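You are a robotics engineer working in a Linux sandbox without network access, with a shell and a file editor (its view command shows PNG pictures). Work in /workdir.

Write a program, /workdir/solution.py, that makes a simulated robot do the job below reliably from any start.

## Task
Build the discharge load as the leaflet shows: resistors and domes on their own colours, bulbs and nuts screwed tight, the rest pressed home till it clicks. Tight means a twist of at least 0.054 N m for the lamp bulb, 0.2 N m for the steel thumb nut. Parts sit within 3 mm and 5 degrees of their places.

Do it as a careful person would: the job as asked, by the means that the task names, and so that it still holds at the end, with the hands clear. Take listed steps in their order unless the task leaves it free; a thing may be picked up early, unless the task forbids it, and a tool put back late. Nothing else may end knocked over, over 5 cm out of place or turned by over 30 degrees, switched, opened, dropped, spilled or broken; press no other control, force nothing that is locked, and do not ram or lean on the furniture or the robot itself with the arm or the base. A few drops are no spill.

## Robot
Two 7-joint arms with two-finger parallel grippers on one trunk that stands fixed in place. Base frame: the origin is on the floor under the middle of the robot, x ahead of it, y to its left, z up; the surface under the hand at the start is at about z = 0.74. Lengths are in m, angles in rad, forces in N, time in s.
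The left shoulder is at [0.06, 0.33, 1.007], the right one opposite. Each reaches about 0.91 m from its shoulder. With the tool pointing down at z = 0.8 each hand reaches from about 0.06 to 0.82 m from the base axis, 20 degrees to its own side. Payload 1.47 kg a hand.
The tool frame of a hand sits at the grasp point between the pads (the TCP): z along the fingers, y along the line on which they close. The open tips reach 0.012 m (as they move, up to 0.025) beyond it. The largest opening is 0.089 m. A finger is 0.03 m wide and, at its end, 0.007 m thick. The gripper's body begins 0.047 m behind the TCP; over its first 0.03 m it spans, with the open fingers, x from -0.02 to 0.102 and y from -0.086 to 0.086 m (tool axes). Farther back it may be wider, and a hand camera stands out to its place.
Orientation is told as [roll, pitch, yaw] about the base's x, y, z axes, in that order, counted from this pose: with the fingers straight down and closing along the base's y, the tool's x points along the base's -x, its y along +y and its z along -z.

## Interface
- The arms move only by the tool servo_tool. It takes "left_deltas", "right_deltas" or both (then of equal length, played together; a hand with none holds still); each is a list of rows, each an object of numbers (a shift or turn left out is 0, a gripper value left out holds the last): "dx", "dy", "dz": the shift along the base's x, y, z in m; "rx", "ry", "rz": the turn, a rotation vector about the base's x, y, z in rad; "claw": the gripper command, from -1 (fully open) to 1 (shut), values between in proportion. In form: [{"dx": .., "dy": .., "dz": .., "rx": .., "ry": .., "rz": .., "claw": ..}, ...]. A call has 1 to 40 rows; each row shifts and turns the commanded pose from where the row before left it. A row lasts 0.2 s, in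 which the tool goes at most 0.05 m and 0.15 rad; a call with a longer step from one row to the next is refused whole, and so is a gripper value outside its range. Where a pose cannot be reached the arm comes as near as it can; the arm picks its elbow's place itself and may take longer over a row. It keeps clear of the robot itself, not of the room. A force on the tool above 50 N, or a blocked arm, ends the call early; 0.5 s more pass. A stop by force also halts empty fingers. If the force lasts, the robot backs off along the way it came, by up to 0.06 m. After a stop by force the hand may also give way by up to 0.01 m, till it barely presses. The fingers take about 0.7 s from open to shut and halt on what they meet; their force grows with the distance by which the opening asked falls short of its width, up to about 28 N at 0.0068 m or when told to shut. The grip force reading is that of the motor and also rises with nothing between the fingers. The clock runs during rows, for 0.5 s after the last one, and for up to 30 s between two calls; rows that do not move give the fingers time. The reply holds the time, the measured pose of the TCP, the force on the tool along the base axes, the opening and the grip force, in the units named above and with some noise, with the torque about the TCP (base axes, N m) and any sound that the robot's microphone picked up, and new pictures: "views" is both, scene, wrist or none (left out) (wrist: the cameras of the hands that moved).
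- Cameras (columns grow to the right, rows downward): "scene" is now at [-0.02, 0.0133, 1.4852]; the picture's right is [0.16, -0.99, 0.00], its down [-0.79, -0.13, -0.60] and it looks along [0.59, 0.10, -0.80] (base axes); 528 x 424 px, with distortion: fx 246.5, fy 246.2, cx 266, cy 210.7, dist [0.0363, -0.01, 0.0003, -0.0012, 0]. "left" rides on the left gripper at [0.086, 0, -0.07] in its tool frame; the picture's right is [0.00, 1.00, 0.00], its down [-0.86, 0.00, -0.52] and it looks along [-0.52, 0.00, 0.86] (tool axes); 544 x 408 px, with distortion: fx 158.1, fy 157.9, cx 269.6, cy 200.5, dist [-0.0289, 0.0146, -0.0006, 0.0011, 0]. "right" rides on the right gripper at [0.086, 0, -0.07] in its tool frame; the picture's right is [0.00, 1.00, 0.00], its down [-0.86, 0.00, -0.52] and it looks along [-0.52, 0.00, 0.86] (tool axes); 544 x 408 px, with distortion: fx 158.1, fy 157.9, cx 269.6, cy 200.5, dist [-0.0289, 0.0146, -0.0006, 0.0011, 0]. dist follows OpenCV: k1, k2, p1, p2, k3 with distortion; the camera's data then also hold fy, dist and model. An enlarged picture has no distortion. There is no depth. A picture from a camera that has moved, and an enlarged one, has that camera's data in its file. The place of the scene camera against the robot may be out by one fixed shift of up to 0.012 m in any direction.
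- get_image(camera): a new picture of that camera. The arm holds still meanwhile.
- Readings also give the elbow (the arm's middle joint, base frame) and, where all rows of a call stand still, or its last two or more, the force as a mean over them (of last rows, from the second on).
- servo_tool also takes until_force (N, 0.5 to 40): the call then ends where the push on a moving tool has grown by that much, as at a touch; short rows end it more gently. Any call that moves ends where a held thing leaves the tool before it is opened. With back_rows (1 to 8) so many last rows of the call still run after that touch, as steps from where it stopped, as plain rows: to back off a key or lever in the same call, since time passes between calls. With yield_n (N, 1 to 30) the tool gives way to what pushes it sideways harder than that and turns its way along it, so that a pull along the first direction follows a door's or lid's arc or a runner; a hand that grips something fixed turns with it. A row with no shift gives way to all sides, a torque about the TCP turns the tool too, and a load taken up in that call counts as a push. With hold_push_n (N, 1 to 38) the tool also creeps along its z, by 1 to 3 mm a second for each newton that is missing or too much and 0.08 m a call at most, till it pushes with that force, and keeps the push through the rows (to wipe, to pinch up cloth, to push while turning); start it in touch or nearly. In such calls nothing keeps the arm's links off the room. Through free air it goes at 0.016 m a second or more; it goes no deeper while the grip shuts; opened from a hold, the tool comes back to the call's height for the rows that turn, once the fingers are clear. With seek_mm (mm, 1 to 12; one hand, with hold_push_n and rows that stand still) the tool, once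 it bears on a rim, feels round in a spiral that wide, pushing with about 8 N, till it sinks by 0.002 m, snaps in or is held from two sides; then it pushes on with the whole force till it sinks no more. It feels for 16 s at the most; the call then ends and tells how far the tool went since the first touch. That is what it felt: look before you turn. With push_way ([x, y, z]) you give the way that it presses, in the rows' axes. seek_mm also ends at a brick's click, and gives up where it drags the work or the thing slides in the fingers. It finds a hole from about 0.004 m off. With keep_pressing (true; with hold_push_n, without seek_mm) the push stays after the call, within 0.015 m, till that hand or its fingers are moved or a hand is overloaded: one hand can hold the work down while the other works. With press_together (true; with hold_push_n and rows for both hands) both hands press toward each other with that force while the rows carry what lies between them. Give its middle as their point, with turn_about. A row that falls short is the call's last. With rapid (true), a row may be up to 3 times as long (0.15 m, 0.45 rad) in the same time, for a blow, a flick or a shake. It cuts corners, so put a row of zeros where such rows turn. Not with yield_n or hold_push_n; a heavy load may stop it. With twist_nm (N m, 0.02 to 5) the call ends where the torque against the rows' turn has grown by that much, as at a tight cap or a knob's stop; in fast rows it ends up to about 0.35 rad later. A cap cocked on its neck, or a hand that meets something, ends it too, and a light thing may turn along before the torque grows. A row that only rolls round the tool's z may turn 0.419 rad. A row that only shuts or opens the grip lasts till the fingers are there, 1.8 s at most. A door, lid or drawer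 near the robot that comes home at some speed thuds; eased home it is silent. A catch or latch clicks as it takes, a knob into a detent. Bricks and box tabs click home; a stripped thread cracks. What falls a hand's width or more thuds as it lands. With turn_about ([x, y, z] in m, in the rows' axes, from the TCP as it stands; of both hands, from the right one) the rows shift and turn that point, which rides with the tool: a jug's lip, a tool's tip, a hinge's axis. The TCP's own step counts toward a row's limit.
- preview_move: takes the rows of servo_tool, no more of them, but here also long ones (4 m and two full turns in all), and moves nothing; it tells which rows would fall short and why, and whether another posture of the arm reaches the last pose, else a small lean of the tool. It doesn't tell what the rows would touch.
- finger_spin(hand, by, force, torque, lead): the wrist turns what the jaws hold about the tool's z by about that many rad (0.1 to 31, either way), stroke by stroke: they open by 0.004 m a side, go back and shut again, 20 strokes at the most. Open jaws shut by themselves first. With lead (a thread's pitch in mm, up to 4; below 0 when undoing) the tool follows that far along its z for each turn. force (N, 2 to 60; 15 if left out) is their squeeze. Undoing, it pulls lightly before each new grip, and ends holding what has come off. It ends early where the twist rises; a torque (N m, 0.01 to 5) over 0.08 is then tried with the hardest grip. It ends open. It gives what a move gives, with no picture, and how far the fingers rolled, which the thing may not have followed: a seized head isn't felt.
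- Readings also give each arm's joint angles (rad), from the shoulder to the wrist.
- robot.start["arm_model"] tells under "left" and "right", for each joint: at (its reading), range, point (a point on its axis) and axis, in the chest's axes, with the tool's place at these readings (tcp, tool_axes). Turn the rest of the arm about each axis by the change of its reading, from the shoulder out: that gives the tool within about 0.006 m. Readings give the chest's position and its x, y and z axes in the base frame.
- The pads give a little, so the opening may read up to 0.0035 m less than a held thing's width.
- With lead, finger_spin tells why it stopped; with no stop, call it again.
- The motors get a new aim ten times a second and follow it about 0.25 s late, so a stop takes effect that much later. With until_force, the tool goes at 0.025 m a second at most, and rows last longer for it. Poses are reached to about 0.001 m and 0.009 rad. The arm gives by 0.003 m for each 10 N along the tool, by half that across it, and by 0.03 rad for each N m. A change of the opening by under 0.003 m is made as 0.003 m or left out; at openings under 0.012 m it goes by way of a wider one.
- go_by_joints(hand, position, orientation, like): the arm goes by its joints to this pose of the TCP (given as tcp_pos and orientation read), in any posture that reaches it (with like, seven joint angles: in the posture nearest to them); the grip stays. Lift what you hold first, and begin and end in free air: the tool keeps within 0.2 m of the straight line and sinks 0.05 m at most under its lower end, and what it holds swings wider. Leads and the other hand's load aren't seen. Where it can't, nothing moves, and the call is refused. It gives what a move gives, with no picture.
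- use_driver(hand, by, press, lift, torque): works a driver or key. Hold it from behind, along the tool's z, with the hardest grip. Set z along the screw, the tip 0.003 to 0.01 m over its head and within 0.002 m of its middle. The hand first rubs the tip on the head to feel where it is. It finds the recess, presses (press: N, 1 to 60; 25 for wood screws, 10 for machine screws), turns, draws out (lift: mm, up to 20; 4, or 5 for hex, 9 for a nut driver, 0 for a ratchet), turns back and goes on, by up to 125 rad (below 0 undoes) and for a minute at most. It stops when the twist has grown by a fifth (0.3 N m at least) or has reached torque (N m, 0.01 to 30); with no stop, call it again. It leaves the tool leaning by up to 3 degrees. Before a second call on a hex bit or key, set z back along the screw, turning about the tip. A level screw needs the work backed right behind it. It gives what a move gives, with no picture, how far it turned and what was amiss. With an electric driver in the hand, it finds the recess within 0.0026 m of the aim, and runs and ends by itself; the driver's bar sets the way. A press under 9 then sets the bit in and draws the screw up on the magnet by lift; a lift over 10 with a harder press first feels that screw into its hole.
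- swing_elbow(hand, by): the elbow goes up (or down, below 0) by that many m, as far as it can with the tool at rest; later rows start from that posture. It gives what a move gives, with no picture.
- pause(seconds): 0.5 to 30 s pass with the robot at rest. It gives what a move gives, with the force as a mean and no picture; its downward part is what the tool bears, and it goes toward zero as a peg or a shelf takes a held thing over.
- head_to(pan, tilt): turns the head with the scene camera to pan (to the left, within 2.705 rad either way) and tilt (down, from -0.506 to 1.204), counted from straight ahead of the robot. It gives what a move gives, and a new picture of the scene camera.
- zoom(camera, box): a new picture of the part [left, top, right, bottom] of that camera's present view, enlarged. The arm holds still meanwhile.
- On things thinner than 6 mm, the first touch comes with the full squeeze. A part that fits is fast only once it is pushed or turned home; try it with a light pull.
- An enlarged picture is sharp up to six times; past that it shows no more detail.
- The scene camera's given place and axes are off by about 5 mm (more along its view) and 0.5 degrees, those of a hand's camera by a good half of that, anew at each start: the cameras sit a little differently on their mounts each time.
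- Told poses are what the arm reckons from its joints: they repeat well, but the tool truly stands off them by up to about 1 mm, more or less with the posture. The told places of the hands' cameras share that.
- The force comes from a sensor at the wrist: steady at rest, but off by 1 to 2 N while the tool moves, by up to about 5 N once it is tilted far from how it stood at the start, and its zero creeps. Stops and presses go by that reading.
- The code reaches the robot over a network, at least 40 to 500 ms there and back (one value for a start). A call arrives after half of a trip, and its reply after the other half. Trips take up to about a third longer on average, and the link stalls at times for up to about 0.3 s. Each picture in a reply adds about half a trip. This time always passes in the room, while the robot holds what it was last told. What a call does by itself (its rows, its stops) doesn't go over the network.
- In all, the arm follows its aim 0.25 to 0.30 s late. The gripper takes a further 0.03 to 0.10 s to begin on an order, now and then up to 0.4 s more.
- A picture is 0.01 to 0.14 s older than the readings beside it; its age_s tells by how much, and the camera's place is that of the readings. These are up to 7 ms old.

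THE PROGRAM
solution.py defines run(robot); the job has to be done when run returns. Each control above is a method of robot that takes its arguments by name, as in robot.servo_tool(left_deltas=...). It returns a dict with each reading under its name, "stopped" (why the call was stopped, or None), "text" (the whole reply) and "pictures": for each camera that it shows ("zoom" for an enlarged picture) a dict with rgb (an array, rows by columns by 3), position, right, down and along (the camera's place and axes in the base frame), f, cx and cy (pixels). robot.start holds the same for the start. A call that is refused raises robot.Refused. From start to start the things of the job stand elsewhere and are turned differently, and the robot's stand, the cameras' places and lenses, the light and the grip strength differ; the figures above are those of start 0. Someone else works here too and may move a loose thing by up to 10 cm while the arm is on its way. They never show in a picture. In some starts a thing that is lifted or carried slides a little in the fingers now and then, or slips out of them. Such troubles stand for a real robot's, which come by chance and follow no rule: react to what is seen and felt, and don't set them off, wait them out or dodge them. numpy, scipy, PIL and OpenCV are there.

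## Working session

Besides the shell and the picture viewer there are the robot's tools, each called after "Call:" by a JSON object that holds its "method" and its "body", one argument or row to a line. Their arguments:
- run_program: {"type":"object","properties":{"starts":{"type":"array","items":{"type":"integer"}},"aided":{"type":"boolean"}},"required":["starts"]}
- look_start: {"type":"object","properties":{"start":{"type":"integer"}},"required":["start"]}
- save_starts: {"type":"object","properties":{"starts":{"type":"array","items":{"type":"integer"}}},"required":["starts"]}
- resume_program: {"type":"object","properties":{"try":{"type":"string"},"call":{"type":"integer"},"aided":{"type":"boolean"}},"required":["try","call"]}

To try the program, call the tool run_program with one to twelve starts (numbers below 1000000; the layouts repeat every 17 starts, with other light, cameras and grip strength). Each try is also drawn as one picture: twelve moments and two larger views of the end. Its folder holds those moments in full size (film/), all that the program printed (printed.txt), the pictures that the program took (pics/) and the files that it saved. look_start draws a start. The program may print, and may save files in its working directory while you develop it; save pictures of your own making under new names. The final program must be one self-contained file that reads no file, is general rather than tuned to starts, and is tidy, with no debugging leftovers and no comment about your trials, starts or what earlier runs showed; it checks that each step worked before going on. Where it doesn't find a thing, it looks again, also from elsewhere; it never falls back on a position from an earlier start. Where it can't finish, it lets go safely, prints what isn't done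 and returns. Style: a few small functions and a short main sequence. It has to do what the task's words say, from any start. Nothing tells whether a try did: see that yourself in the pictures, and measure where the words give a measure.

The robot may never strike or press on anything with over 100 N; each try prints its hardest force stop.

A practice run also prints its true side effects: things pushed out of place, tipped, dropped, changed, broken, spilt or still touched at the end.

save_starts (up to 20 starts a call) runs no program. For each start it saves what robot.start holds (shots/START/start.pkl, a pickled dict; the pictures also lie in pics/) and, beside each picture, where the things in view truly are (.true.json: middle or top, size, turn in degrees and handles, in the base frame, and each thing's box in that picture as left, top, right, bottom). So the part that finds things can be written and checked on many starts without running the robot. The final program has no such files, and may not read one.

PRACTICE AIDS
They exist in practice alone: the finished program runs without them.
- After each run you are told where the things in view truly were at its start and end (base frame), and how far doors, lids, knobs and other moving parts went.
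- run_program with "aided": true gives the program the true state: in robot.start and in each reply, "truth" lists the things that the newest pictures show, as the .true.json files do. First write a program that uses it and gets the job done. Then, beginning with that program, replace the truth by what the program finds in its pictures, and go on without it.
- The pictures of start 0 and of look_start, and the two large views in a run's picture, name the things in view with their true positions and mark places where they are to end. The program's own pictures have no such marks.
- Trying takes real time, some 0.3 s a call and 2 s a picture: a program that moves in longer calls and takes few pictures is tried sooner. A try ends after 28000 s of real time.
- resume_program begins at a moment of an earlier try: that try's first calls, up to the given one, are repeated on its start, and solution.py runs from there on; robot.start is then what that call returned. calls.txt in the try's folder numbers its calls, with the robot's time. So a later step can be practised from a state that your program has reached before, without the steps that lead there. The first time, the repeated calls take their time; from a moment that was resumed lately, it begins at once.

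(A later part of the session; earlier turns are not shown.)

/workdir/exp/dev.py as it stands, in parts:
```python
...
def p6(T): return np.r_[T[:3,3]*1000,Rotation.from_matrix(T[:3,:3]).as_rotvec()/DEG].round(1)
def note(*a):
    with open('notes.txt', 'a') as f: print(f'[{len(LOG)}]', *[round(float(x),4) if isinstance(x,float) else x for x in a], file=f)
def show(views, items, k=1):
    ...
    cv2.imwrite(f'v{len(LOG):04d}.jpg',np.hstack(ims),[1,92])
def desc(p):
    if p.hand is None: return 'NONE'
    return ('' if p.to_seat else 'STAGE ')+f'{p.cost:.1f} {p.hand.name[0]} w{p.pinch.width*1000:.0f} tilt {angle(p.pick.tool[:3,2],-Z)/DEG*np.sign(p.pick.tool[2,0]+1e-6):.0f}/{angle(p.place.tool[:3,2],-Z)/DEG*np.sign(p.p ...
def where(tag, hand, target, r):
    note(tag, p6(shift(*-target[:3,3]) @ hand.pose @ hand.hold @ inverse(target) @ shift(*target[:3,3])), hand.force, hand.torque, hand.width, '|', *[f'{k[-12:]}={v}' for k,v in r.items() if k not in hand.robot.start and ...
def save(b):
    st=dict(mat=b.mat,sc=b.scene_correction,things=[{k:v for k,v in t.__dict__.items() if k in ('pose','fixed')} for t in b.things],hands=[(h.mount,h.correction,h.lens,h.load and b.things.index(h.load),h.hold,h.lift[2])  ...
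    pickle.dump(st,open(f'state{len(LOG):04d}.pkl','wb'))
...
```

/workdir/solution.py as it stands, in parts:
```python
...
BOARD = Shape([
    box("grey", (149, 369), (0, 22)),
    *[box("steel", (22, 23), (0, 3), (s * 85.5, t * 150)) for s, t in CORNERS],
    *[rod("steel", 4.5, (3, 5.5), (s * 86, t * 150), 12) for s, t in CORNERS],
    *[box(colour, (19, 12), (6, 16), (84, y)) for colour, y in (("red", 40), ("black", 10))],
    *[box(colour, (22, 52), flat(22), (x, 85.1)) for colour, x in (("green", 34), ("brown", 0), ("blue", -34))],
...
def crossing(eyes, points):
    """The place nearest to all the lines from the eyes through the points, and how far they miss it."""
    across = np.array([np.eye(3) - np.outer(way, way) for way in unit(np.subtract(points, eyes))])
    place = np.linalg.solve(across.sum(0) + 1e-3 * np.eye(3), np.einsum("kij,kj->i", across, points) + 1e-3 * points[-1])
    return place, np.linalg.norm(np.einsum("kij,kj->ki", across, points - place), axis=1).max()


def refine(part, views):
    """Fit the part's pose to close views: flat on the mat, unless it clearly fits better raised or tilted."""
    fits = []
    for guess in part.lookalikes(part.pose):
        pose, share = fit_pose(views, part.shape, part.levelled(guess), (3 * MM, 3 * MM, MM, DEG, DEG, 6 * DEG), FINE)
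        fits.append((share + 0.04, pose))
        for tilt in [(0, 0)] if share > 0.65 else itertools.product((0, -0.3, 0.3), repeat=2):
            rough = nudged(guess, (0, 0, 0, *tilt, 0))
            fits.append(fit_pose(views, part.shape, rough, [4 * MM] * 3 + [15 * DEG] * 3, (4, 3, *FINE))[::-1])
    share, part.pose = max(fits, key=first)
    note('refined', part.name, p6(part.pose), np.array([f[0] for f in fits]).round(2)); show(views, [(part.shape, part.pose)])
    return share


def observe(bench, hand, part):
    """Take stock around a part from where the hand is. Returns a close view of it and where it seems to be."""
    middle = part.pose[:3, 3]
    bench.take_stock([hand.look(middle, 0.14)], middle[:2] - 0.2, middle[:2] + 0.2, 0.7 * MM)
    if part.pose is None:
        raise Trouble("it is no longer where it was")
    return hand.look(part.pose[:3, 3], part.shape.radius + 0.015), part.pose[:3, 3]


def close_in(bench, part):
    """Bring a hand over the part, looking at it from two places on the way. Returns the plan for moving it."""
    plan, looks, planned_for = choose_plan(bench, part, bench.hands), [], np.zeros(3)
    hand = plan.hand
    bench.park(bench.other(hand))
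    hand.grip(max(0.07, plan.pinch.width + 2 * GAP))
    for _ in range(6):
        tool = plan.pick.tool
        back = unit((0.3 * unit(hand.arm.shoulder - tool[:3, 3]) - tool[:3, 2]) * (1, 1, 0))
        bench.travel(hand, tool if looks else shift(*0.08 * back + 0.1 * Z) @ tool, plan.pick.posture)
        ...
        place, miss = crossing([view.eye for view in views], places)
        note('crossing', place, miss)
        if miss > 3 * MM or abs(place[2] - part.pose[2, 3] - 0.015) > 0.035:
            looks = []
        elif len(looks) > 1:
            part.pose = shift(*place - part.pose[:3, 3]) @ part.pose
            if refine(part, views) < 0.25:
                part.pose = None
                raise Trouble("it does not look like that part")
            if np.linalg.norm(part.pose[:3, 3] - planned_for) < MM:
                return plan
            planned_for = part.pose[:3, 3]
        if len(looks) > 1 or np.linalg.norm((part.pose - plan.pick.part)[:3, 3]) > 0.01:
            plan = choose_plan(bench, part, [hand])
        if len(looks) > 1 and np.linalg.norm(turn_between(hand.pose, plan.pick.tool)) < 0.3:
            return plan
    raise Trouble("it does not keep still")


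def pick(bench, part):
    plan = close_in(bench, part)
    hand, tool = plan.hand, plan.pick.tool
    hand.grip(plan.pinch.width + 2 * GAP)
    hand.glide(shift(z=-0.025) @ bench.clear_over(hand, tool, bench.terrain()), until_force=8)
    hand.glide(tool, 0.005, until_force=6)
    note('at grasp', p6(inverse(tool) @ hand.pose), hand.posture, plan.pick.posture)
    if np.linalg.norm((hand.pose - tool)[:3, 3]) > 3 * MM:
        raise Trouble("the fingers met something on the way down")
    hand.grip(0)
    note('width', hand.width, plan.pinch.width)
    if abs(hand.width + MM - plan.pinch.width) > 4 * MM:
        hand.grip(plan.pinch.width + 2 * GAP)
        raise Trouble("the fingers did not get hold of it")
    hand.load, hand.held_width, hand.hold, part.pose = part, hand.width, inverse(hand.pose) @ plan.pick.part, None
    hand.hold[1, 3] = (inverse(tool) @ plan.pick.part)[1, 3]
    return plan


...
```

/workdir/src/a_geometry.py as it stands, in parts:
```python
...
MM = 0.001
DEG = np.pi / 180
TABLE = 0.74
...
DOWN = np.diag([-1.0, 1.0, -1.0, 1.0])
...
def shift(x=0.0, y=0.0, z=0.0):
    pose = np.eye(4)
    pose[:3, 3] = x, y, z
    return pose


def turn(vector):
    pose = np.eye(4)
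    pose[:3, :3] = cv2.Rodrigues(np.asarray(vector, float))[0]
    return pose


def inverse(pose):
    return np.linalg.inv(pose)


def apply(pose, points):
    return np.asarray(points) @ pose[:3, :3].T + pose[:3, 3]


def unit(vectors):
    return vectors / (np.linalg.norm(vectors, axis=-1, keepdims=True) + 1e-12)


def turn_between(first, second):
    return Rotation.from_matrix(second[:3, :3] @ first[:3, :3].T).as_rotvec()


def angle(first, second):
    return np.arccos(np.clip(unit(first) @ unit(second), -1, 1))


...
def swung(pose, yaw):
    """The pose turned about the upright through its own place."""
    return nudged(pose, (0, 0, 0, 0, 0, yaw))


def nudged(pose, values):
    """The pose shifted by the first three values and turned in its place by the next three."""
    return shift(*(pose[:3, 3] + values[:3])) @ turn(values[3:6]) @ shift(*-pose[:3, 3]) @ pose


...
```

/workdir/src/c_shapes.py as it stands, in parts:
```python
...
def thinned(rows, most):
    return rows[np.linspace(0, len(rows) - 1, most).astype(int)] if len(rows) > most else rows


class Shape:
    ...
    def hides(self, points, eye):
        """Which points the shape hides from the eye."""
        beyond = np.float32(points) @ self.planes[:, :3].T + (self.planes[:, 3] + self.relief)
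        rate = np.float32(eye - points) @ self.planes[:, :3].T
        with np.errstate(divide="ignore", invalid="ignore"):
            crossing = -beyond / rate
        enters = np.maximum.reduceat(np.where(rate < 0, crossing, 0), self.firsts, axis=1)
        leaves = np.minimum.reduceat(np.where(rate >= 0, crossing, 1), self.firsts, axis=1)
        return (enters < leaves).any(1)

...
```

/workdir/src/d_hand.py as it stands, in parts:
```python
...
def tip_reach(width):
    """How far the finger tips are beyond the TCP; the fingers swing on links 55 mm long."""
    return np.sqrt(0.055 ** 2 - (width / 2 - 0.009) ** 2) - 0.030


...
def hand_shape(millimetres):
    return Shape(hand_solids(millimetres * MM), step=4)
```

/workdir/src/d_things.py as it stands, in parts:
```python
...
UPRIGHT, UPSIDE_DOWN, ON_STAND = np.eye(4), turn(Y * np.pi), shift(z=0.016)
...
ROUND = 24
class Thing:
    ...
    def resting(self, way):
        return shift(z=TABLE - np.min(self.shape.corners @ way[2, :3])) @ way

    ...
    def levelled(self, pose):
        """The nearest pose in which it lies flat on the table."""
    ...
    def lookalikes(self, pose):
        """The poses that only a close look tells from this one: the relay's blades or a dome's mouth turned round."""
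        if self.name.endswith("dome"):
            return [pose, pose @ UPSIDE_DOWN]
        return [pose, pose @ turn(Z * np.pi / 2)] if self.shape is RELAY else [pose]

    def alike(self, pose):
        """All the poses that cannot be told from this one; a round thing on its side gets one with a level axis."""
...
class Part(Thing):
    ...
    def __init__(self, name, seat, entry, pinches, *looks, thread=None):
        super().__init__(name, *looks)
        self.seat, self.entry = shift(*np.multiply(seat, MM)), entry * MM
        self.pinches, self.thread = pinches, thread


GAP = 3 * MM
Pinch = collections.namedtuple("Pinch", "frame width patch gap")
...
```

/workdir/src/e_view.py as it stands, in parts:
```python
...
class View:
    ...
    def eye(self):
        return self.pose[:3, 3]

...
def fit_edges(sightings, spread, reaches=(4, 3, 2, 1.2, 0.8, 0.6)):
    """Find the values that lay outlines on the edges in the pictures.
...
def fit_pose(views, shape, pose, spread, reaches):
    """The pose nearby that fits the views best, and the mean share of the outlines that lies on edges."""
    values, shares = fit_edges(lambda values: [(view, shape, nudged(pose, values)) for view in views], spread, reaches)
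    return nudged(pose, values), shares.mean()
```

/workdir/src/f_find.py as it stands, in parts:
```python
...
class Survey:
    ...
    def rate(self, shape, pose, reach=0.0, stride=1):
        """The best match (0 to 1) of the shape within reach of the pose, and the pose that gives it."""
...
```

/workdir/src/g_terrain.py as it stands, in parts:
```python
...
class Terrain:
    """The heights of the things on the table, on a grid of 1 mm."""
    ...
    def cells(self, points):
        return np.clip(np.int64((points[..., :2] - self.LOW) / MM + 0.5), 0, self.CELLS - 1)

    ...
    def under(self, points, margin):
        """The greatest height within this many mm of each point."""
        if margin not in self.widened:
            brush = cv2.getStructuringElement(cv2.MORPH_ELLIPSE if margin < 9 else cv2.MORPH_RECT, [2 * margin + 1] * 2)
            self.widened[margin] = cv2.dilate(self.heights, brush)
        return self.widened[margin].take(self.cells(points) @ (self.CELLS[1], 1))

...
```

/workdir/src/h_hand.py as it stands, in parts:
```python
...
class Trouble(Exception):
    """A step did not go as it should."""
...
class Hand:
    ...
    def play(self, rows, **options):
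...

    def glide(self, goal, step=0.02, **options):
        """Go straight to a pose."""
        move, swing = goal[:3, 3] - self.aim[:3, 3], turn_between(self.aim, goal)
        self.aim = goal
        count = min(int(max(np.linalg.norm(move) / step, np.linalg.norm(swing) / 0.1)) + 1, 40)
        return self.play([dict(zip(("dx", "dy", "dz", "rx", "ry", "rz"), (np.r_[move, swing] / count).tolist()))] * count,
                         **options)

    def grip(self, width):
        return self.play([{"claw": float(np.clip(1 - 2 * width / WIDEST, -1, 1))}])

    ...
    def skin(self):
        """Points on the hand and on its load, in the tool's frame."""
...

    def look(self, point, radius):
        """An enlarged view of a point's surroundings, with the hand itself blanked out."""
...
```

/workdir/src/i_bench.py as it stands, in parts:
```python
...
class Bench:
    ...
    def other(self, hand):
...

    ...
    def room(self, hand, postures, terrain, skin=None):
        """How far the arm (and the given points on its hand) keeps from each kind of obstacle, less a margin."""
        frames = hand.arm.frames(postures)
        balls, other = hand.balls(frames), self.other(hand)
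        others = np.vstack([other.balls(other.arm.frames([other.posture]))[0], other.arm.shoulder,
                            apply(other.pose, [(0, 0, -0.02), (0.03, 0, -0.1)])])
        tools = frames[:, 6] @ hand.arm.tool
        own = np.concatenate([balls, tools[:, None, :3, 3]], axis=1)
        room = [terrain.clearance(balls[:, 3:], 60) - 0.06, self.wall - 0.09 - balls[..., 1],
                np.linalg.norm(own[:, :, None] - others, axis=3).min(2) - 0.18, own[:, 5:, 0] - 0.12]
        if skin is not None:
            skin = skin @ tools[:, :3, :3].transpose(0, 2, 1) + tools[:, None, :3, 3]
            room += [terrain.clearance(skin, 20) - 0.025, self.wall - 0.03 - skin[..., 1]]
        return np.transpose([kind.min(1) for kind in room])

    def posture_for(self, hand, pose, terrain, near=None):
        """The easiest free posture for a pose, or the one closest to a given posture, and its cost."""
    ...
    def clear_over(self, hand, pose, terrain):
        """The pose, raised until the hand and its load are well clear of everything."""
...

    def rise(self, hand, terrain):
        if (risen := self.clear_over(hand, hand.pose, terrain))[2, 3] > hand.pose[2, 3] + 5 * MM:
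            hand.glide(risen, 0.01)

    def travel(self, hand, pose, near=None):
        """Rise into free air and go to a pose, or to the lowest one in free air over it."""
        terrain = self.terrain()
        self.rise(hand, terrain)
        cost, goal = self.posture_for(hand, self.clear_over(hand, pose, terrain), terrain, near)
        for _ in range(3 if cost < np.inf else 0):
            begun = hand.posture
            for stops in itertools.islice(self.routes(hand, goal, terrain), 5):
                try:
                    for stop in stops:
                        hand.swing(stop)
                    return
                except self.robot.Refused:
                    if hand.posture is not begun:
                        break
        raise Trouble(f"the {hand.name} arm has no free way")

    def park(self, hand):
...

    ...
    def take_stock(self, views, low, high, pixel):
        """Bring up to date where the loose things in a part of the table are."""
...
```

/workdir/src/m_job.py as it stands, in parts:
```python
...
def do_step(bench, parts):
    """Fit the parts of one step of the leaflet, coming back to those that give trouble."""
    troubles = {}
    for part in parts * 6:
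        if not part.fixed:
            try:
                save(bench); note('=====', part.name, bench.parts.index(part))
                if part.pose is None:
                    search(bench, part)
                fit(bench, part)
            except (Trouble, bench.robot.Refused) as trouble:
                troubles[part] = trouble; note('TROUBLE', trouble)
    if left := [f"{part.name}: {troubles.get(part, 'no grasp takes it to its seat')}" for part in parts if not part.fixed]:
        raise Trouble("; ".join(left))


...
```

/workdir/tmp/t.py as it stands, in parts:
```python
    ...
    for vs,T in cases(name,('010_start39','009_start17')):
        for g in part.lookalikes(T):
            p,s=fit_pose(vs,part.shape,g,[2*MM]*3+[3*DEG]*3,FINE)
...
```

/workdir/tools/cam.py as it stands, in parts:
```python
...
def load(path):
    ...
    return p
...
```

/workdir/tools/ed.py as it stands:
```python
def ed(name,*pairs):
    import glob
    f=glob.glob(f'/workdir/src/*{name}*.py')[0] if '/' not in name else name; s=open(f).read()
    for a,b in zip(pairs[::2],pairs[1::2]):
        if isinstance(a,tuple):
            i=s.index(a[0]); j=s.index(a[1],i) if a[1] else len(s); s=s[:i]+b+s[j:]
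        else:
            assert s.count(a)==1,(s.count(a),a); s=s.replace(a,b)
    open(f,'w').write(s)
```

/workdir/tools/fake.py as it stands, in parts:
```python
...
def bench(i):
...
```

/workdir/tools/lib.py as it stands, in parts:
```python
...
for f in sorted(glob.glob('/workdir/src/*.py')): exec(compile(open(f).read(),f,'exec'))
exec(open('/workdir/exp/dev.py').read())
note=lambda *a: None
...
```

```bash
cd /workdir && cat > src/j_grasp.py <<'E'


# ---------------------------------------------------------------- choosing a grasp

TIPS = np.array([(x, 0, z) for x in range(-56, 57, 4) for z in np.arange(-24, 26, 1.5)]) * MM
Stance = collections.namedtuple("Stance", "part tool posture")
Plan = collections.namedtuple("Plan", "cost kind hand pinch start end")
NO_PLAN = Plan(25, None, None, None, None, None)
SHUT = Pinch(None, 0.0, None, 0.0)


@functools.cache
def jaws(width, gap):
    """Points on the hand, both shut on this width and opened by the gap, counted from the middle of the shut tips."""
    shapes = [hand_shape(round(opening / MM)) for opening in (width, width + 2 * gap)]
    return np.vstack([rows[:, :3] for shape in shapes for rows in (shape.edges, shape.faces)]) - Z * tip_reach(width)


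def styles(part, pinch, step):
    """The tool's directions in the part's frame, each with the places for the tips and how poorly they hold."""
    patch = apply(pinch.frame, pinch.patch)
    for tilt in np.arange(-180, 180, step):
        if tilt and part.fold == ROUND and abs(pinch.frame[:3, 1] @ part.axis) > 0.9 or part.axis is Y and abs(tilt) > 70:
            continue
        frame = pinch.frame @ turn(Y * tilt * DEG) @ DOWN
        on_pad = apply(inverse(frame), patch) - TIPS[:, None]
        inset = np.minimum(0.015 - np.abs(on_pad[..., 0]), 0.02 - np.abs(on_pad[..., 2] + 0.02))
        depth = inset.max(1)
        held = inset > np.minimum(depth - MM, MM)[:, None]
        held = held / held.sum(1, keepdims=True)
        middle = held @ patch
        spread = np.sqrt(np.abs(held @ patch ** 2 - middle ** 2).sum(1))
        costs = (6 * np.exp(-depth / (2.7 * MM)) + np.minimum(3.5 * MM / (spread + MM), 2) ** 2
                 + np.sqrt(middle ** 2 @ (1, 1, 0.1)) / 0.012 + (GAP - pinch.gap) / (0.5 * MM))
        usable = depth > (-0.1 * min(pinch.width, 0.025) if part.fold == ROUND else 1.5 * MM)
        usable &= TIPS[:, 2] - apply(inverse(frame), part.shape.corners)[:, 2].min() < 0.052
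        if usable.any():
            yield frame, TIPS[usable], costs[usable]


def slant_cost(frame):
    """Hands that point down and close level are best; those that lean too far are ruled out."""
    slant, skew = np.arccos(np.clip(-frame[2, 2], -1, 1)), abs(frame[2, 1])
    return (slant / (45 * DEG)) ** 2 + 6 * skew ** 2 if slant < 70 * DEG and skew < 0.75 else np.inf


def crowding(bench, terrain, points, moves):
    """The cost of how near the points of a hand come to other things, for each of the moves."""
    to_wall = bench.wall - points[:, 1].max() - moves[:, 1]
    costs = np.where(to_wall > 8 * MM, np.exp(-np.abs(to_wall) / 0.02), np.inf)
    near = points[terrain.clearance(points, 60) + moves[:, 2].min() < 6 * MM]
    near = near[np.argsort(near[:, 2])]
    near = near[np.unique(terrain.cells(near) @ (terrain.CELLS[1], 1), return_index=True)[1]]
    level, which = np.unique(moves.round(3) * (1, 1, 0), axis=0, return_inverse=True)
    for margin, cost in ((0, np.inf), (1, 3), (2, 1), (5, 0.5)):
        clearance = terrain.clearance(near + level[:, None], margin).min(1, initial=1)[which.ravel()] + moves[:, 2]
        costs += np.where(clearance < MM, cost, 0.5 * np.exp(-np.abs(clearance) / MM))
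        if np.isinf(costs).all():
            break
    return costs


def stances(bench, hand, terrain, pinch, grasp, tips, poses, allowance=np.inf):
    """For each place of the tips, the cost of the best of the part's poses, and that pose with the arm's posture."""
    costs, chosen = np.full(len(tips), np.inf), np.full(len(tips), None)
    for slant, pose in sorted(((slant_cost(pose @ grasp), pose) for pose in poses), key=first):
        frame, places = pose @ grasp, tips - Z * tip_reach(pinch.width)
        if slant < min(allowance, costs.min() + 0.5):
            cost, posture = bench.posture_for(hand, frame @ shift(*places.mean(0)), terrain)
            if cost + slant < min(allowance, costs.min() + 0.5):
                points = apply(frame, jaws(pinch.width, pinch.gap))
                cost = cost + slant + crowding(bench, terrain, points, tips @ frame[:3, :3].T)
                for k in np.flatnonzero(cost < costs):
                    costs[k], chosen[k] = cost[k], Stance(pose, frame @ shift(*places[k]), posture)
    return costs, chosen


def plan_grasp(bench, hands, part, terrain, kind):
    """The best grasp of the part as it lies. One of the kind "seat" must also serve to put it into its seat."""
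    ends, pinches = [part.alike(part.pose)], part.pinches + [pinch._replace(gap=GAP / 2) for pinch in part.pinches]
    if kind == "seat":
        ends, pinches = [*ends, part.alike(bench.board.pose @ part.seat)], part.pinches
    best, options = NO_PLAN, []
    for pinch in pinches:
        for grasp, tips, costs in styles(part, pinch, 15 / len(ends)):
            slants = sum(min(slant_cost(pose @ grasp) for pose in poses) for poses in ends)
            options.append((costs.min() + slants, pinch, grasp, tips, costs))
    for (least, pinch, grasp, tips, costs), hand in itertools.product(sorted(options, key=first), hands):
        if least + 0.3 < best.cost:
            chosen = []
            for poses in ends:
                more, found = stances(bench, hand, terrain, pinch, grasp, tips, poses, best.cost - costs.min())
                costs, chosen = costs + more, [*chosen, found]
            k = costs.argmin()
            best = min(best, Plan(costs[k], kind, hand, pinch, chosen[0][k], chosen[-1][k]), key=first)
    return best


def push_strokes(part, terrain):
    """The free ways to slide the part: how hemmed in it then is, a frame facing the side to push on, and the stroke."""
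    body = apply(part.pose, thinned(part.shape.faces[:, :3], 400))
    along = part.pose[:3, :3] @ (part.axis if abs(part.pose[2, :3] @ part.axis) < 0.7 else X)
    lowest = min(terrain.clearance(body, 0).min(), 0) - MM
    for side, veer in itertools.product(range(4), (-0.5, 0, 0.5)):
        face = shift(*part.pose[:3, 3]) @ turn(Z * (np.arctan2(along[1], along[0]) + side * np.pi / 2))
        steps = np.outer(np.arange(8, 41, 4) * MM, (face @ turn(Z * veer))[:3, 0])
        steps = steps[np.cumprod(np.mean(terrain.clearance(body + steps[:, None], 0) < max(lowest, -3 * MM), 1) < 0.01) > 0]
        if len(steps) > 1:
            hemmed = np.mean(terrain.under(body + steps[-1], 14) > face[2, 3] - 3 * MM)
            yield 10 * hemmed - len(steps) / 3 + 3, face @ shift(apply(inverse(face), body)[:, 0].min()), steps[-1]


def plan_push(bench, hands, part, terrain):
    """The best stroke of the shut fingers that slides the part toward open space."""
    best = NO_PLAN
    for (hemmed, face, stroke), hand in itertools.product(sorted(push_strokes(part, terrain), key=first), hands):
        for yaw, lean, aside, height in itertools.product((0, 90, 180, 270), (0, 0.4), (0, -0.007, 0.007), (-0.003, 0.002)):
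            grasp = (shift(-0.003, aside, height) @ turn(-Y * lean) @ shift(-0.007 if yaw % 180 else -0.015)
                     @ turn(Z * yaw * DEG) @ DOWN)
            tips = np.outer(np.linspace(0, 1, 5), stroke @ (face @ grasp)[:3, :3])
            cost = 6 + hemmed + (abs(aside) + height) / 0.005
            costs, found = stances(bench, hand, terrain, SHUT, grasp, tips, [face], best.cost - cost)
            best = min(best, Plan(cost + costs.max(), "push", hand, SHUT, found[0], found[-1]), key=first)
    return best


def choose_plan(bench, part, hands):
    """Take the part straight to its seat; failing that, aside to a free spot; failing that, push it or look closer."""
    terrain = bench.terrain(without=part)
    plan, detour = plan_grasp(bench, hands, part, terrain, "seat"), 3.5 + 2 * part.moves
    if plan.cost > detour + 1:
        aside = plan_grasp(bench, hands, part, terrain, "aside")
        plan = aside if aside.cost + detour < plan.cost or not plan.hand else plan
    if plan.cost > 12 - 2 * part.misses:
        push = plan_push(bench, hands, part, terrain)
        plan = push if push.hand and push.cost < plan.cost + 2 * part.misses else plan
    if not plan.hand:
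        plan = plan_grasp(bench, hands, part, Terrain([]), "look")
    note('plan', part.name, desc(plan))
    if not plan.hand:
        raise Trouble("it is out of reach")
    return plan
E
cat > src/k_pick.py <<'E'


# ---------------------------------------------------------------- picking a part up

FINE = (3, 2, 1.2, 0.8, 0.6)


def crossing(eyes, points):
    """The place nearest to all the lines from the eyes through the points, and how far they miss it."""
    across = np.array([np.eye(3) - np.outer(way, way) for way in unit(np.subtract(points, eyes))])
    place = np.linalg.solve(across.sum(0) + 1e-3 * np.eye(3), np.einsum("kij,kj->i", across, points) + 1e-3 * points[-1])
    return place, np.linalg.norm(np.einsum("kij,kj->ki", across, points - place), axis=1).max()


def likeliest(part, pose, views):
    """Of the poses that look much like this one, the one whose colours and edges suit the views best."""
    if len(poses := part.lookalikes(pose)) == 1:
        return pose
    poses = [fit_pose(views, part.shape, pose, [2 * MM] * 3 + [3 * DEG] * 3, FINE)[0] for pose in poses]
    rates = np.sum([[survey.rate(part.shape, pose)[0] for pose in poses] for survey in map(Survey, views)], axis=0)
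    note('lookalikes', rates)
    return poses[rates.argmax()]


def refine(part, views):
    """Fit the part's pose to close views: flat on the mat, unless it clearly fits better raised or tilted."""
    guess = likeliest(part, part.pose, views)
    pose, share = fit_pose(views, part.shape, part.levelled(guess), (3 * MM, 3 * MM, MM, DEG, DEG, 6 * DEG), FINE)
    fits = [(share + 0.03, pose)]
    for tilt in [(0, 0)] if share > 0.65 else itertools.product((0, -0.35, 0.35), repeat=2):
        rough = nudged(guess, (0, 0, 0, *tilt, 0))
        fits.append(fit_pose(views, part.shape, rough, [4 * MM] * 3 + [15 * DEG] * 3, (4, 3, *FINE))[::-1])
    share, pose = max(fits, key=first)
    part.pose = likeliest(part, pose, views)
    note('refined', part.name, p6(part.pose), np.array([f[0] for f in fits]).round(2)); show(views, [(part.shape, part.pose)])
    return share


def observe(bench, hand, part):
    """Take stock around a part from where the hand is. Returns a close view of it and where it seems to be."""
    middle = part.pose[:3, 3]
    bench.take_stock([hand.look(middle, 0.14)], middle[:2] - 0.2, middle[:2] + 0.2, 0.7 * MM)
    if part.pose is None:
        raise Trouble("it is no longer where it was")
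    return hand.look(part.pose[:3, 3], part.shape.radius + 0.015), part.pose[:3, 3]


def close_in(bench, part):
    """Bring a hand over the part, looking at it from two places on the way. Returns the plan for moving it."""
    plan, looks, planned_for = choose_plan(bench, part, bench.hands), [], part.pose
    hand = plan.hand
    bench.park(bench.other(hand))
    hand.grip(max(0.07, plan.pinch.width + 2 * GAP))
    for number in range(7):
        tool = plan.start.tool
        back = unit((0.3 * unit(hand.arm.shoulder - tool[:3, 3]) - tool[:3, 2]) * (1, 1, 0))
        bench.travel(hand, tool if looks else shift(*0.08 * back + 0.1 * Z) @ tool, plan.start.posture)
        looks = [*looks[:1], observe(bench, hand, part)]
        views, places = zip(*looks)
        place, miss = crossing([view.eye for view in views], places)
        note('crossing', place, miss)
        if miss > 3 * MM or abs(place[2] - part.pose[2, 3] - 0.015) > 0.035:
            looks = []
        elif len(looks) > 1:
            part.pose = shift(*place - part.pose[:3, 3]) @ part.pose
            if refine(part, views) < 0.25:
                part.pose = None
                raise Trouble("it does not look like that part")
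        moved = np.linalg.norm((part.pose - planned_for)[:3, 3])
        if moved > 0.01 or len(looks) > 1 and (moved > MM or number == 1):
            plan, planned_for = choose_plan(bench, part, [hand]), part.pose
        if len(looks) > 1 and np.linalg.norm(turn_between(hand.pose, plan.start.tool)) < 0.3:
            return plan
    raise Trouble("it does not keep still")


def reach_down(plan):
    """Bring the fingers down beside the part, at the last along the faces of their pads."""
    hand, tool = plan.hand, plan.start.tool
    hand.grip(plan.pinch.width + 2 * plan.pinch.gap)
    hand.glide(shift(*0.03 * unit(Z - tool[2, 1] * tool[:3, 1])) @ tool, tool, until_force=6)
    note('at grasp', p6(inverse(tool) @ hand.pose), hand.posture, plan.start.posture)
    if np.linalg.norm((hand.pose - tool)[:3, 3]) > 3 * MM:
        raise Trouble("the fingers did not get down to it")


def take_hold(part, plan):
    hand = plan.hand
    hand.grip(0)
    note('width', hand.width, plan.pinch.width)
    if abs(hand.width + MM - plan.pinch.width) > 4 * MM:
        hand.grip(max(hand.width, plan.pinch.width) + 2 * GAP)
        raise Trouble("the fingers did not get hold of it")
    hand.load, hand.held_width, hand.hold, part.pose = part, hand.width, inverse(hand.pose) @ plan.start.part, None
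    hand.hold[1, 3] = (inverse(plan.start.tool) @ plan.start.part)[1, 3]


def push(part, plan):
    plan.hand.glide(plan.end.tool, until_force=10)
    part.pose = shift(*(plan.hand.pose - plan.start.tool)[:2, 3]) @ part.pose
E
cat > src/l_fit.py <<'E'


# ---------------------------------------------------------------- putting a part down, or in its seat

PUSH = 40


def let_go(bench, hand):
    hand.load.pose, hand.load = hand.pose @ hand.hold, None
    hand.grip(hand.width + 2 * GAP)
    bench.rise(hand)


def free_spot(part, terrain):
    """The place nearest to the robot's middle with plenty of room for the part and for the fingers around it."""
    spots = np.array([(x, y) for x in np.arange(0.33, 0.6, 0.01) for y in np.arange(-0.4, 0.36, 0.01)])
    cramped = sum(terrain.under(spots, int(part.shape.radius / MM) + margin) > TABLE + MM for margin in (5, 15, 30, 50))
    return spots[np.argmin(np.linalg.norm(spots - (0.4, 0), axis=1) + 0.15 * cramped)]


def set_aside(bench, hand, as_found):
    """Lay the load on a free spot, flat if the grasp allows, and with its top toward the robot."""
    part, terrain, options = hand.load, bench.terrain(), []
    spot = shift(*free_spot(part, terrain))

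    def awkward(pose):
        tool = pose @ inverse(hand.hold)
        return slant_cost(tool) + max(0, TABLE - apply(tool, hand.skin())[:, 2].min()) / MM + 3 * (pose is as_found)

    as_found = part.resting(shift(*-as_found[:3, 3]) @ as_found)
    rest = min([as_found] + [pose for way in part.ways for pose in part.alike(part.resting(way))], key=awkward)
    for yaw in range(0, 360, 15):
        pose = spot @ swung(rest, yaw * DEG)
        cost, posture = bench.posture_for(hand, tool := pose @ inverse(hand.hold), terrain)
        in_the_way = terrain.clearance(apply(tool, hand.skin()), 5).min() < -5 * MM
        options.append((cost + 2 * pose[0, 2] + 10 * in_the_way, tool, posture))
    _, tool, posture = min(options, key=first)
    bench.travel(hand, tool, posture)
    hand.glide(tool, shift(z=-0.025) @ tool, step=3 * MM, until_force=4)
    let_go(bench, hand)
    part.pose = part.levelled(part.pose)


def sight_load(bench, hand, target):
    """Find how the load sits in the fingers, where it may have slid. Returns the view, which also shows the target."""
    part, fits = hand.load, []
    view = hand.look((hand.pose @ hand.hold + target)[:3, 3] / 2, part.shape.radius + 0.035)
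    for slide in itertools.product((0, -7 * MM, 7 * MM), [0], (0, -7 * MM, 7 * MM), [0], (0, -0.25, 0.25), [0]):
        guess, slack = nudged(hand.hold, slide), 2 * MM if any(slide) else 0.4 * MM
        values, (share,) = fit_edges(lambda values: [(view, part.shape, hand.pose @ nudged(guess, values))],
                                     (slack, 0.4 * MM, slack, DEG, 40 * slack, DEG), (4, 3) * any(slide) + FINE)
        fits.append((share - 0.06 * any(slide), nudged(guess, values)))
    share, hold = max(fits, key=first)
    note('inhand', p6(nudged(hold, -np.r_[hand.hold[:3,3],0,0,0])@inverse(shift(*-hand.hold[:3,3])@hand.hold)), share, fits[0][0]); show([view], [(part.shape, hand.pose @ hold), (BOARD, bench.board.pose)])
    if share < 0.3:
        raise Trouble("it does not sit right in the fingers")
    hand.hold = hold
    view.screens = [(part.shape, hand.pose @ hold)]
    return view


def board_in(bench, view):
    """How the board is shifted in this view from where it is taken to be."""
    view.screens += [(part.shape, part.pose) for part in bench.parts if part.fixed]
    pose, share = fit_pose([view], BOARD, bench.board.pose, [MM] * 3 + [0.2 * DEG] * 3, FINE)
    note('board', p6(inverse(bench.board.pose) @ pose), share)
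    view.screens.append((BOARD, pose))
    return pose @ inverse(bench.board.pose) if share > 0.35 else np.eye(4)


def line_up(bench, hand, stance):
    """Hold the load just over the mouth of its seat. Returns the seat as the hand's camera sees it."""
    bench.travel(hand, stance.tool, stance.posture)
    for _ in range(5):
        seat = board_in(bench, sight_load(bench, hand, stance.part)) @ stance.part
        goal = shift(z=hand.load.entry + 5 * MM) @ seat @ inverse(hand.hold)
        off = np.linalg.norm((goal - hand.pose) * (0.03, 0.03, 0.03, 1))
        hand.glide(goal, until_force=8)
        if off < 2.5 * MM:
            return seat
    raise Trouble("it cannot be lined up with its seat")


def press(hand, goal):
    """Press straight down toward a pose and ease off. The aim lies beyond it by as much as the arm gives."""
    outward = unit((goal[:3, 3] - hand.arm.shoulder) * (1, 1, 0))
    return hand.glide(shift(*-PUSH * MM * (Z + 0.4 * outward)) @ goal, goal, step=2.5 * MM, until_force=PUSH)


def insert(bench, hand, stance):
    """Set the load into its seat and, unless it has a thread, press it home."""
    part, seat = hand.load, line_up(bench, hand, stance)
    goal = seat @ inverse(hand.hold)
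    hand.clicked = False; save(bench)
    r = hand.glide(shift(z=-3 * MM) @ goal, step=2 * MM, until_force=4); where('touch', hand, seat, r)
    if (hand.pose - goal)[2, 3] > part.entry - 2 * MM:
        r = hand.play([{}] * 3, hold_push_n=8, push_way=[0, 0, -1], seek_mm=4); where('seek', hand, seat, r)
        if (hand.pose - goal)[2, 3] > part.entry - 2 * MM:
            raise Trouble("it does not go into its seat")
    if not part.thread:
        r = press(hand, shift(z=(goal - hand.pose)[2, 3]) @ hand.pose); where('press', hand, seat, r)
    let_go(bench, hand)


def inspect(bench, hand, part):
    """Look at a part that was let go in its seat. Returns the seat as seen, and how far the part stands over it."""
    seat = bench.board.pose @ part.seat
    view = hand.look(seat[:3, 3], part.shape.radius + 0.035)
    view.screens = [(part.shape, seat)]
    seat = board_in(bench, view) @ seat
    share, pose = max((fit_pose([view], part.shape, shift(z=height) @ seat, (0.2 * MM, 0.2 * MM, 3 * MM, DEG, DEG, DEG), FINE)[::-1]
                       for height in np.arange(0, part.entry, 4 * MM)), key=first)
    note('inspect', p6(inverse(seat) @ pose), share); show([view], [(part.shape, pose)])
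    part.pose = pose
    return seat, (pose - seat)[2, 3]


def reach_from_above(bench, hand, part, opening, height):
    """Bring the finger tips straight down over the part in its seat, to a height on the part or till they touch."""
    grasp = shift(z=height) @ turn(turn_between(UPRIGHT, part.pinches[0].frame)) @ DOWN
    hand.grip(max(opening, 0.06))
    for near in (False, True):
        seat, proud = inspect(bench, hand, part) if near else (bench.board.pose @ part.seat, 0)
        _, (stance,) = stances(bench, hand, Terrain([]), SHUT._replace(width=opening), grasp, np.zeros((1, 3)),
                               [shift(*(seat - stance.part)[:3, 3] + proud * Z) @ stance.part] if near else part.alike(seat))
        if not stance:
            raise Trouble("the hand cannot get at it from above")
        if not near:
            bench.travel(hand, stance.tool, stance.posture)
    hand.grip(opening); hand.hold = inverse(stance.tool) @ stance.part
    r = hand.glide(shift(z=0.02) @ stance.tool, stance.tool, until_force=5); where('above', hand, seat, r)
    return shift(z=-proud) @ stance.tool


def screw_tight(bench, hand, part):
    grip = part.pinches[0]
    reach_from_above(bench, hand, part, grip.width + 0.014, apply(grip.frame, grip.patch)[:, 2].min() + 2.5 * MM)
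    save(bench)
    for _ in range(10):
        reply = hand.note(bench.robot.finger_spin(hand=hand.name, by=31, torque=part.thread.torque, lead=part.thread.pitch)); where('spin', hand, bench.board.pose @ part.seat, reply)
        if reply["stopped"] and reply["fingers rolled"] < 1:
            break
    bench.rise(hand)


def fasten(bench, hand, part):
    if part.thread:
        screw_tight(bench, hand, part)
    elif not hand.clicked:
        r = press(hand, reach_from_above(bench, hand, part, max(0, part.pinches[0].width - 0.016), part.shape.corners[:, 2].max())); where('top press', hand, bench.board.pose @ part.seat, r)
        bench.rise(hand)
        if not hand.clicked: note('NO CLICK')
    if inspect(bench, hand, part)[1] > 4 * MM and not hand.clicked:
        raise Trouble("it does not go home")
    part.pose, part.fixed = bench.board.pose @ part.seat, True


def fit(bench, part):
    """One go at a part: it ends fast in its seat, or in a place from where it is easier to take there."""
    plan = close_in(bench, part)
    if plan.kind == "look":
        raise Trouble("the fingers cannot get at it")
    try:
        reach_down(plan)
        if plan.kind == "push":
            return push(part, plan)
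        take_hold(part, plan)
        if plan.kind == "seat":
            insert(bench, plan.hand, plan.end)
            fasten(bench, plan.hand, part)
    finally:
        if plan.hand.load:
            set_aside(bench, plan.hand, plan.start.part)
            part.moves += 1
        bench.rise(plan.hand)
E
python - <<'E'
import sys; sys.path.insert(0,'tools')
from ed import ed
ed('d_things','''        self.pinches, self.thread = pinches, thread
''','''        self.pinches, self.thread = pinches, thread
        self.moves = self.misses = 0
''')
ed('h_hand',('    def glide','    def grip'),'''    def glide(self, *goals, step=0.005, **options):
        """Go straight from pose to pose."""
        legs = [np.r_[(b - a)[:3, 3], turn_between(a, b)] for a, b in zip([self.aim, *goals], goals)]
        counts = np.array([max(np.linalg.norm(leg[:3]) / step, np.linalg.norm(leg[3:]) / 0.1) for leg in legs])
        counts = np.int64(counts * min(1, (40 - len(legs)) / (counts.sum() + 1e-6))) + 1
        self.aim = goals[-1]
        return self.play([dict(zip(("dx", "dy", "dz", "rx", "ry", "rz"), (leg / count).tolist()))
                          for leg, count in zip(legs, counts) for _ in range(count)], **options)

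''')
ed('i_bench',('    def rise','    def travel'),'''    def rise(self, hand):
        terrain = self.terrain()
        for _ in range(3):
            if (risen := self.clear_over(hand, hand.pose, terrain))[2, 3] > hand.pose[2, 3] + 5 * MM:
                hand.glide(risen, step=0.01)

''','self.rise(hand, terrain)','self.rise(hand)',
'''self.wall - 0.03 - skin[..., 1]]
''','''self.wall - 0.03 - skin[..., 1]]
            if hand.load:
                room += [tools[:, :2, 3] - self.mat[0] - 0.06, TABLE + 0.22 - tools[:, 2:3, 3]]
''')
ed('m_job','parts * 6','parts * 8','''                troubles[part] = trouble;''','''                part.misses += 1
                troubles[part] = trouble;''')
ed('/workdir/exp/dev.py',('def desc','def where'),'''def desc(p):
    if p.hand is None: return 'NONE'
    f=lambda T:f'{angle(T[:3,2],-Z)/DEG*np.sign(T[2,0]+1e-6):.0f}'
    return f'{p.kind} {p.cost:.1f} {p.hand.name[0]} w{p.pinch.width*1000:.0f}+{p.pinch.gap*1000} tilt {f(p.start.tool)}/{f(p.end.tool)} skew {p.start.tool[2,1]:.2f} hold {p6(inverse(p.start.tool)@p.start.part)[:3].round()}'+(f' stroke {p6(p.end.tool)[:3]-p6(p.start.tool)[:3]}' if p.kind=='push' else '')
''',"and 'allow' not in k","and 'allow' not in k and 'mean' not in k and 'so far' not in k")
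E
cat > tmp/pl.py <<'E'
exec(open('/workdir/tools/fake.py').read())
for i in map(int,sys.argv[1:]):
    b=bench(i); out=[]; t0=time.time(); n=0
    for part in b.parts:
        t=time.time(); seat=b.board.pose@part.seat
        try: p=choose_plan(b,part,b.hands)
        except Trouble: p=NO_PLAN
        n+=p.kind!='seat'
        if p.cost>6: print(i,part.name,part.pose[:3,3],desc(p),f'{time.time()-t:.0f}s',flush=True)
        part.pose=seat
    print(i,'total',round(time.time()-t0),'indirect',n)
E
export OMP_NUM_THREADS=1 OPENBLAS_NUM_THREADS=1; (python tmp/pl.py 0 2 4 6 8 10 12 14 16 >tmp/o1 2>&1 & python tmp/pl.py 1 3 5 7 9 11 13 15 > tmp/o2 2>&1; wait); cat tmp/o1 tmp/o2
```

```text
0 total 38 indirect 1
2 bulb [ 0.9  -0.31  0.75] aside 10.1 r w14+3.0 tilt -33/-33 skew -0.50 hold [-7.  0. 29.] 3s
2 link plug [ 0.62 -0.27  0.75] aside 11.3 r w40+1.5 tilt -15/-15 skew -0.00 hold [12. -0. 21.] 2s
2 total 30 indirect 3
4 bulb [ 0.66 -0.17  0.75] aside 9.4 r w52+3.0 tilt 0/0 skew -0.00 hold [ 4.  0. 21.] 11s
4 total 42 indirect 4
6 total 37 indirect 3
8 total 34 indirect 2
10 total 43 indirect 3
12 total 34 indirect 2
14 bulb [ 0.9  -0.28  0.75] aside 7.2 r w14+3.0 tilt -47/-47 skew -0.26 hold [ 1.  0. 32.] 3s
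14 fuse [ 0.89 -0.23  0.75] aside 20.6 r w14+1.5 tilt 41/41 skew -0.50 hold [-28.   0.  19.] 6s
14 total 39 indirect 5
16 fan guard [0.9  0.34 0.75] seat 6.5 l w59+3.0 tilt 38/38 skew 0.00 hold [-14.  -0.  22.] 3s
16 total 31 indirect 2
1 total 40 indirect 5
3 green resistor [0.55 0.21 0.75] seat 6.7 l w18+3.0 tilt -17/-8 skew -0.26 hold [12. -0. 23.] 11s
3 total 49 indirect 5
5 link plug [ 0.6  -0.12  0.75] seat 6.4 r w32+3.0 tilt -38/53 skew 0.00 hold [ 2.  0. 34.] 2s
5 total 37 indirect 1
7 total 36 indirect 2
9 total 37 indirect 3
11 total 33 indirect 4
13 total 35 indirect 2
15 bulb [ 0.56 -0.21  0.75] aside 10.6 l w52+3.0 tilt 30/30 skew 0.00 hold [-16.  -0.  22.] 10s
15 red dome [ 0.91 -0.26  0.76] seat 8.3 r w37+3.0 tilt 54/-37 skew -0.26 hold [-8.  0. 17.] 2s
15 total 41 indirect 3
```

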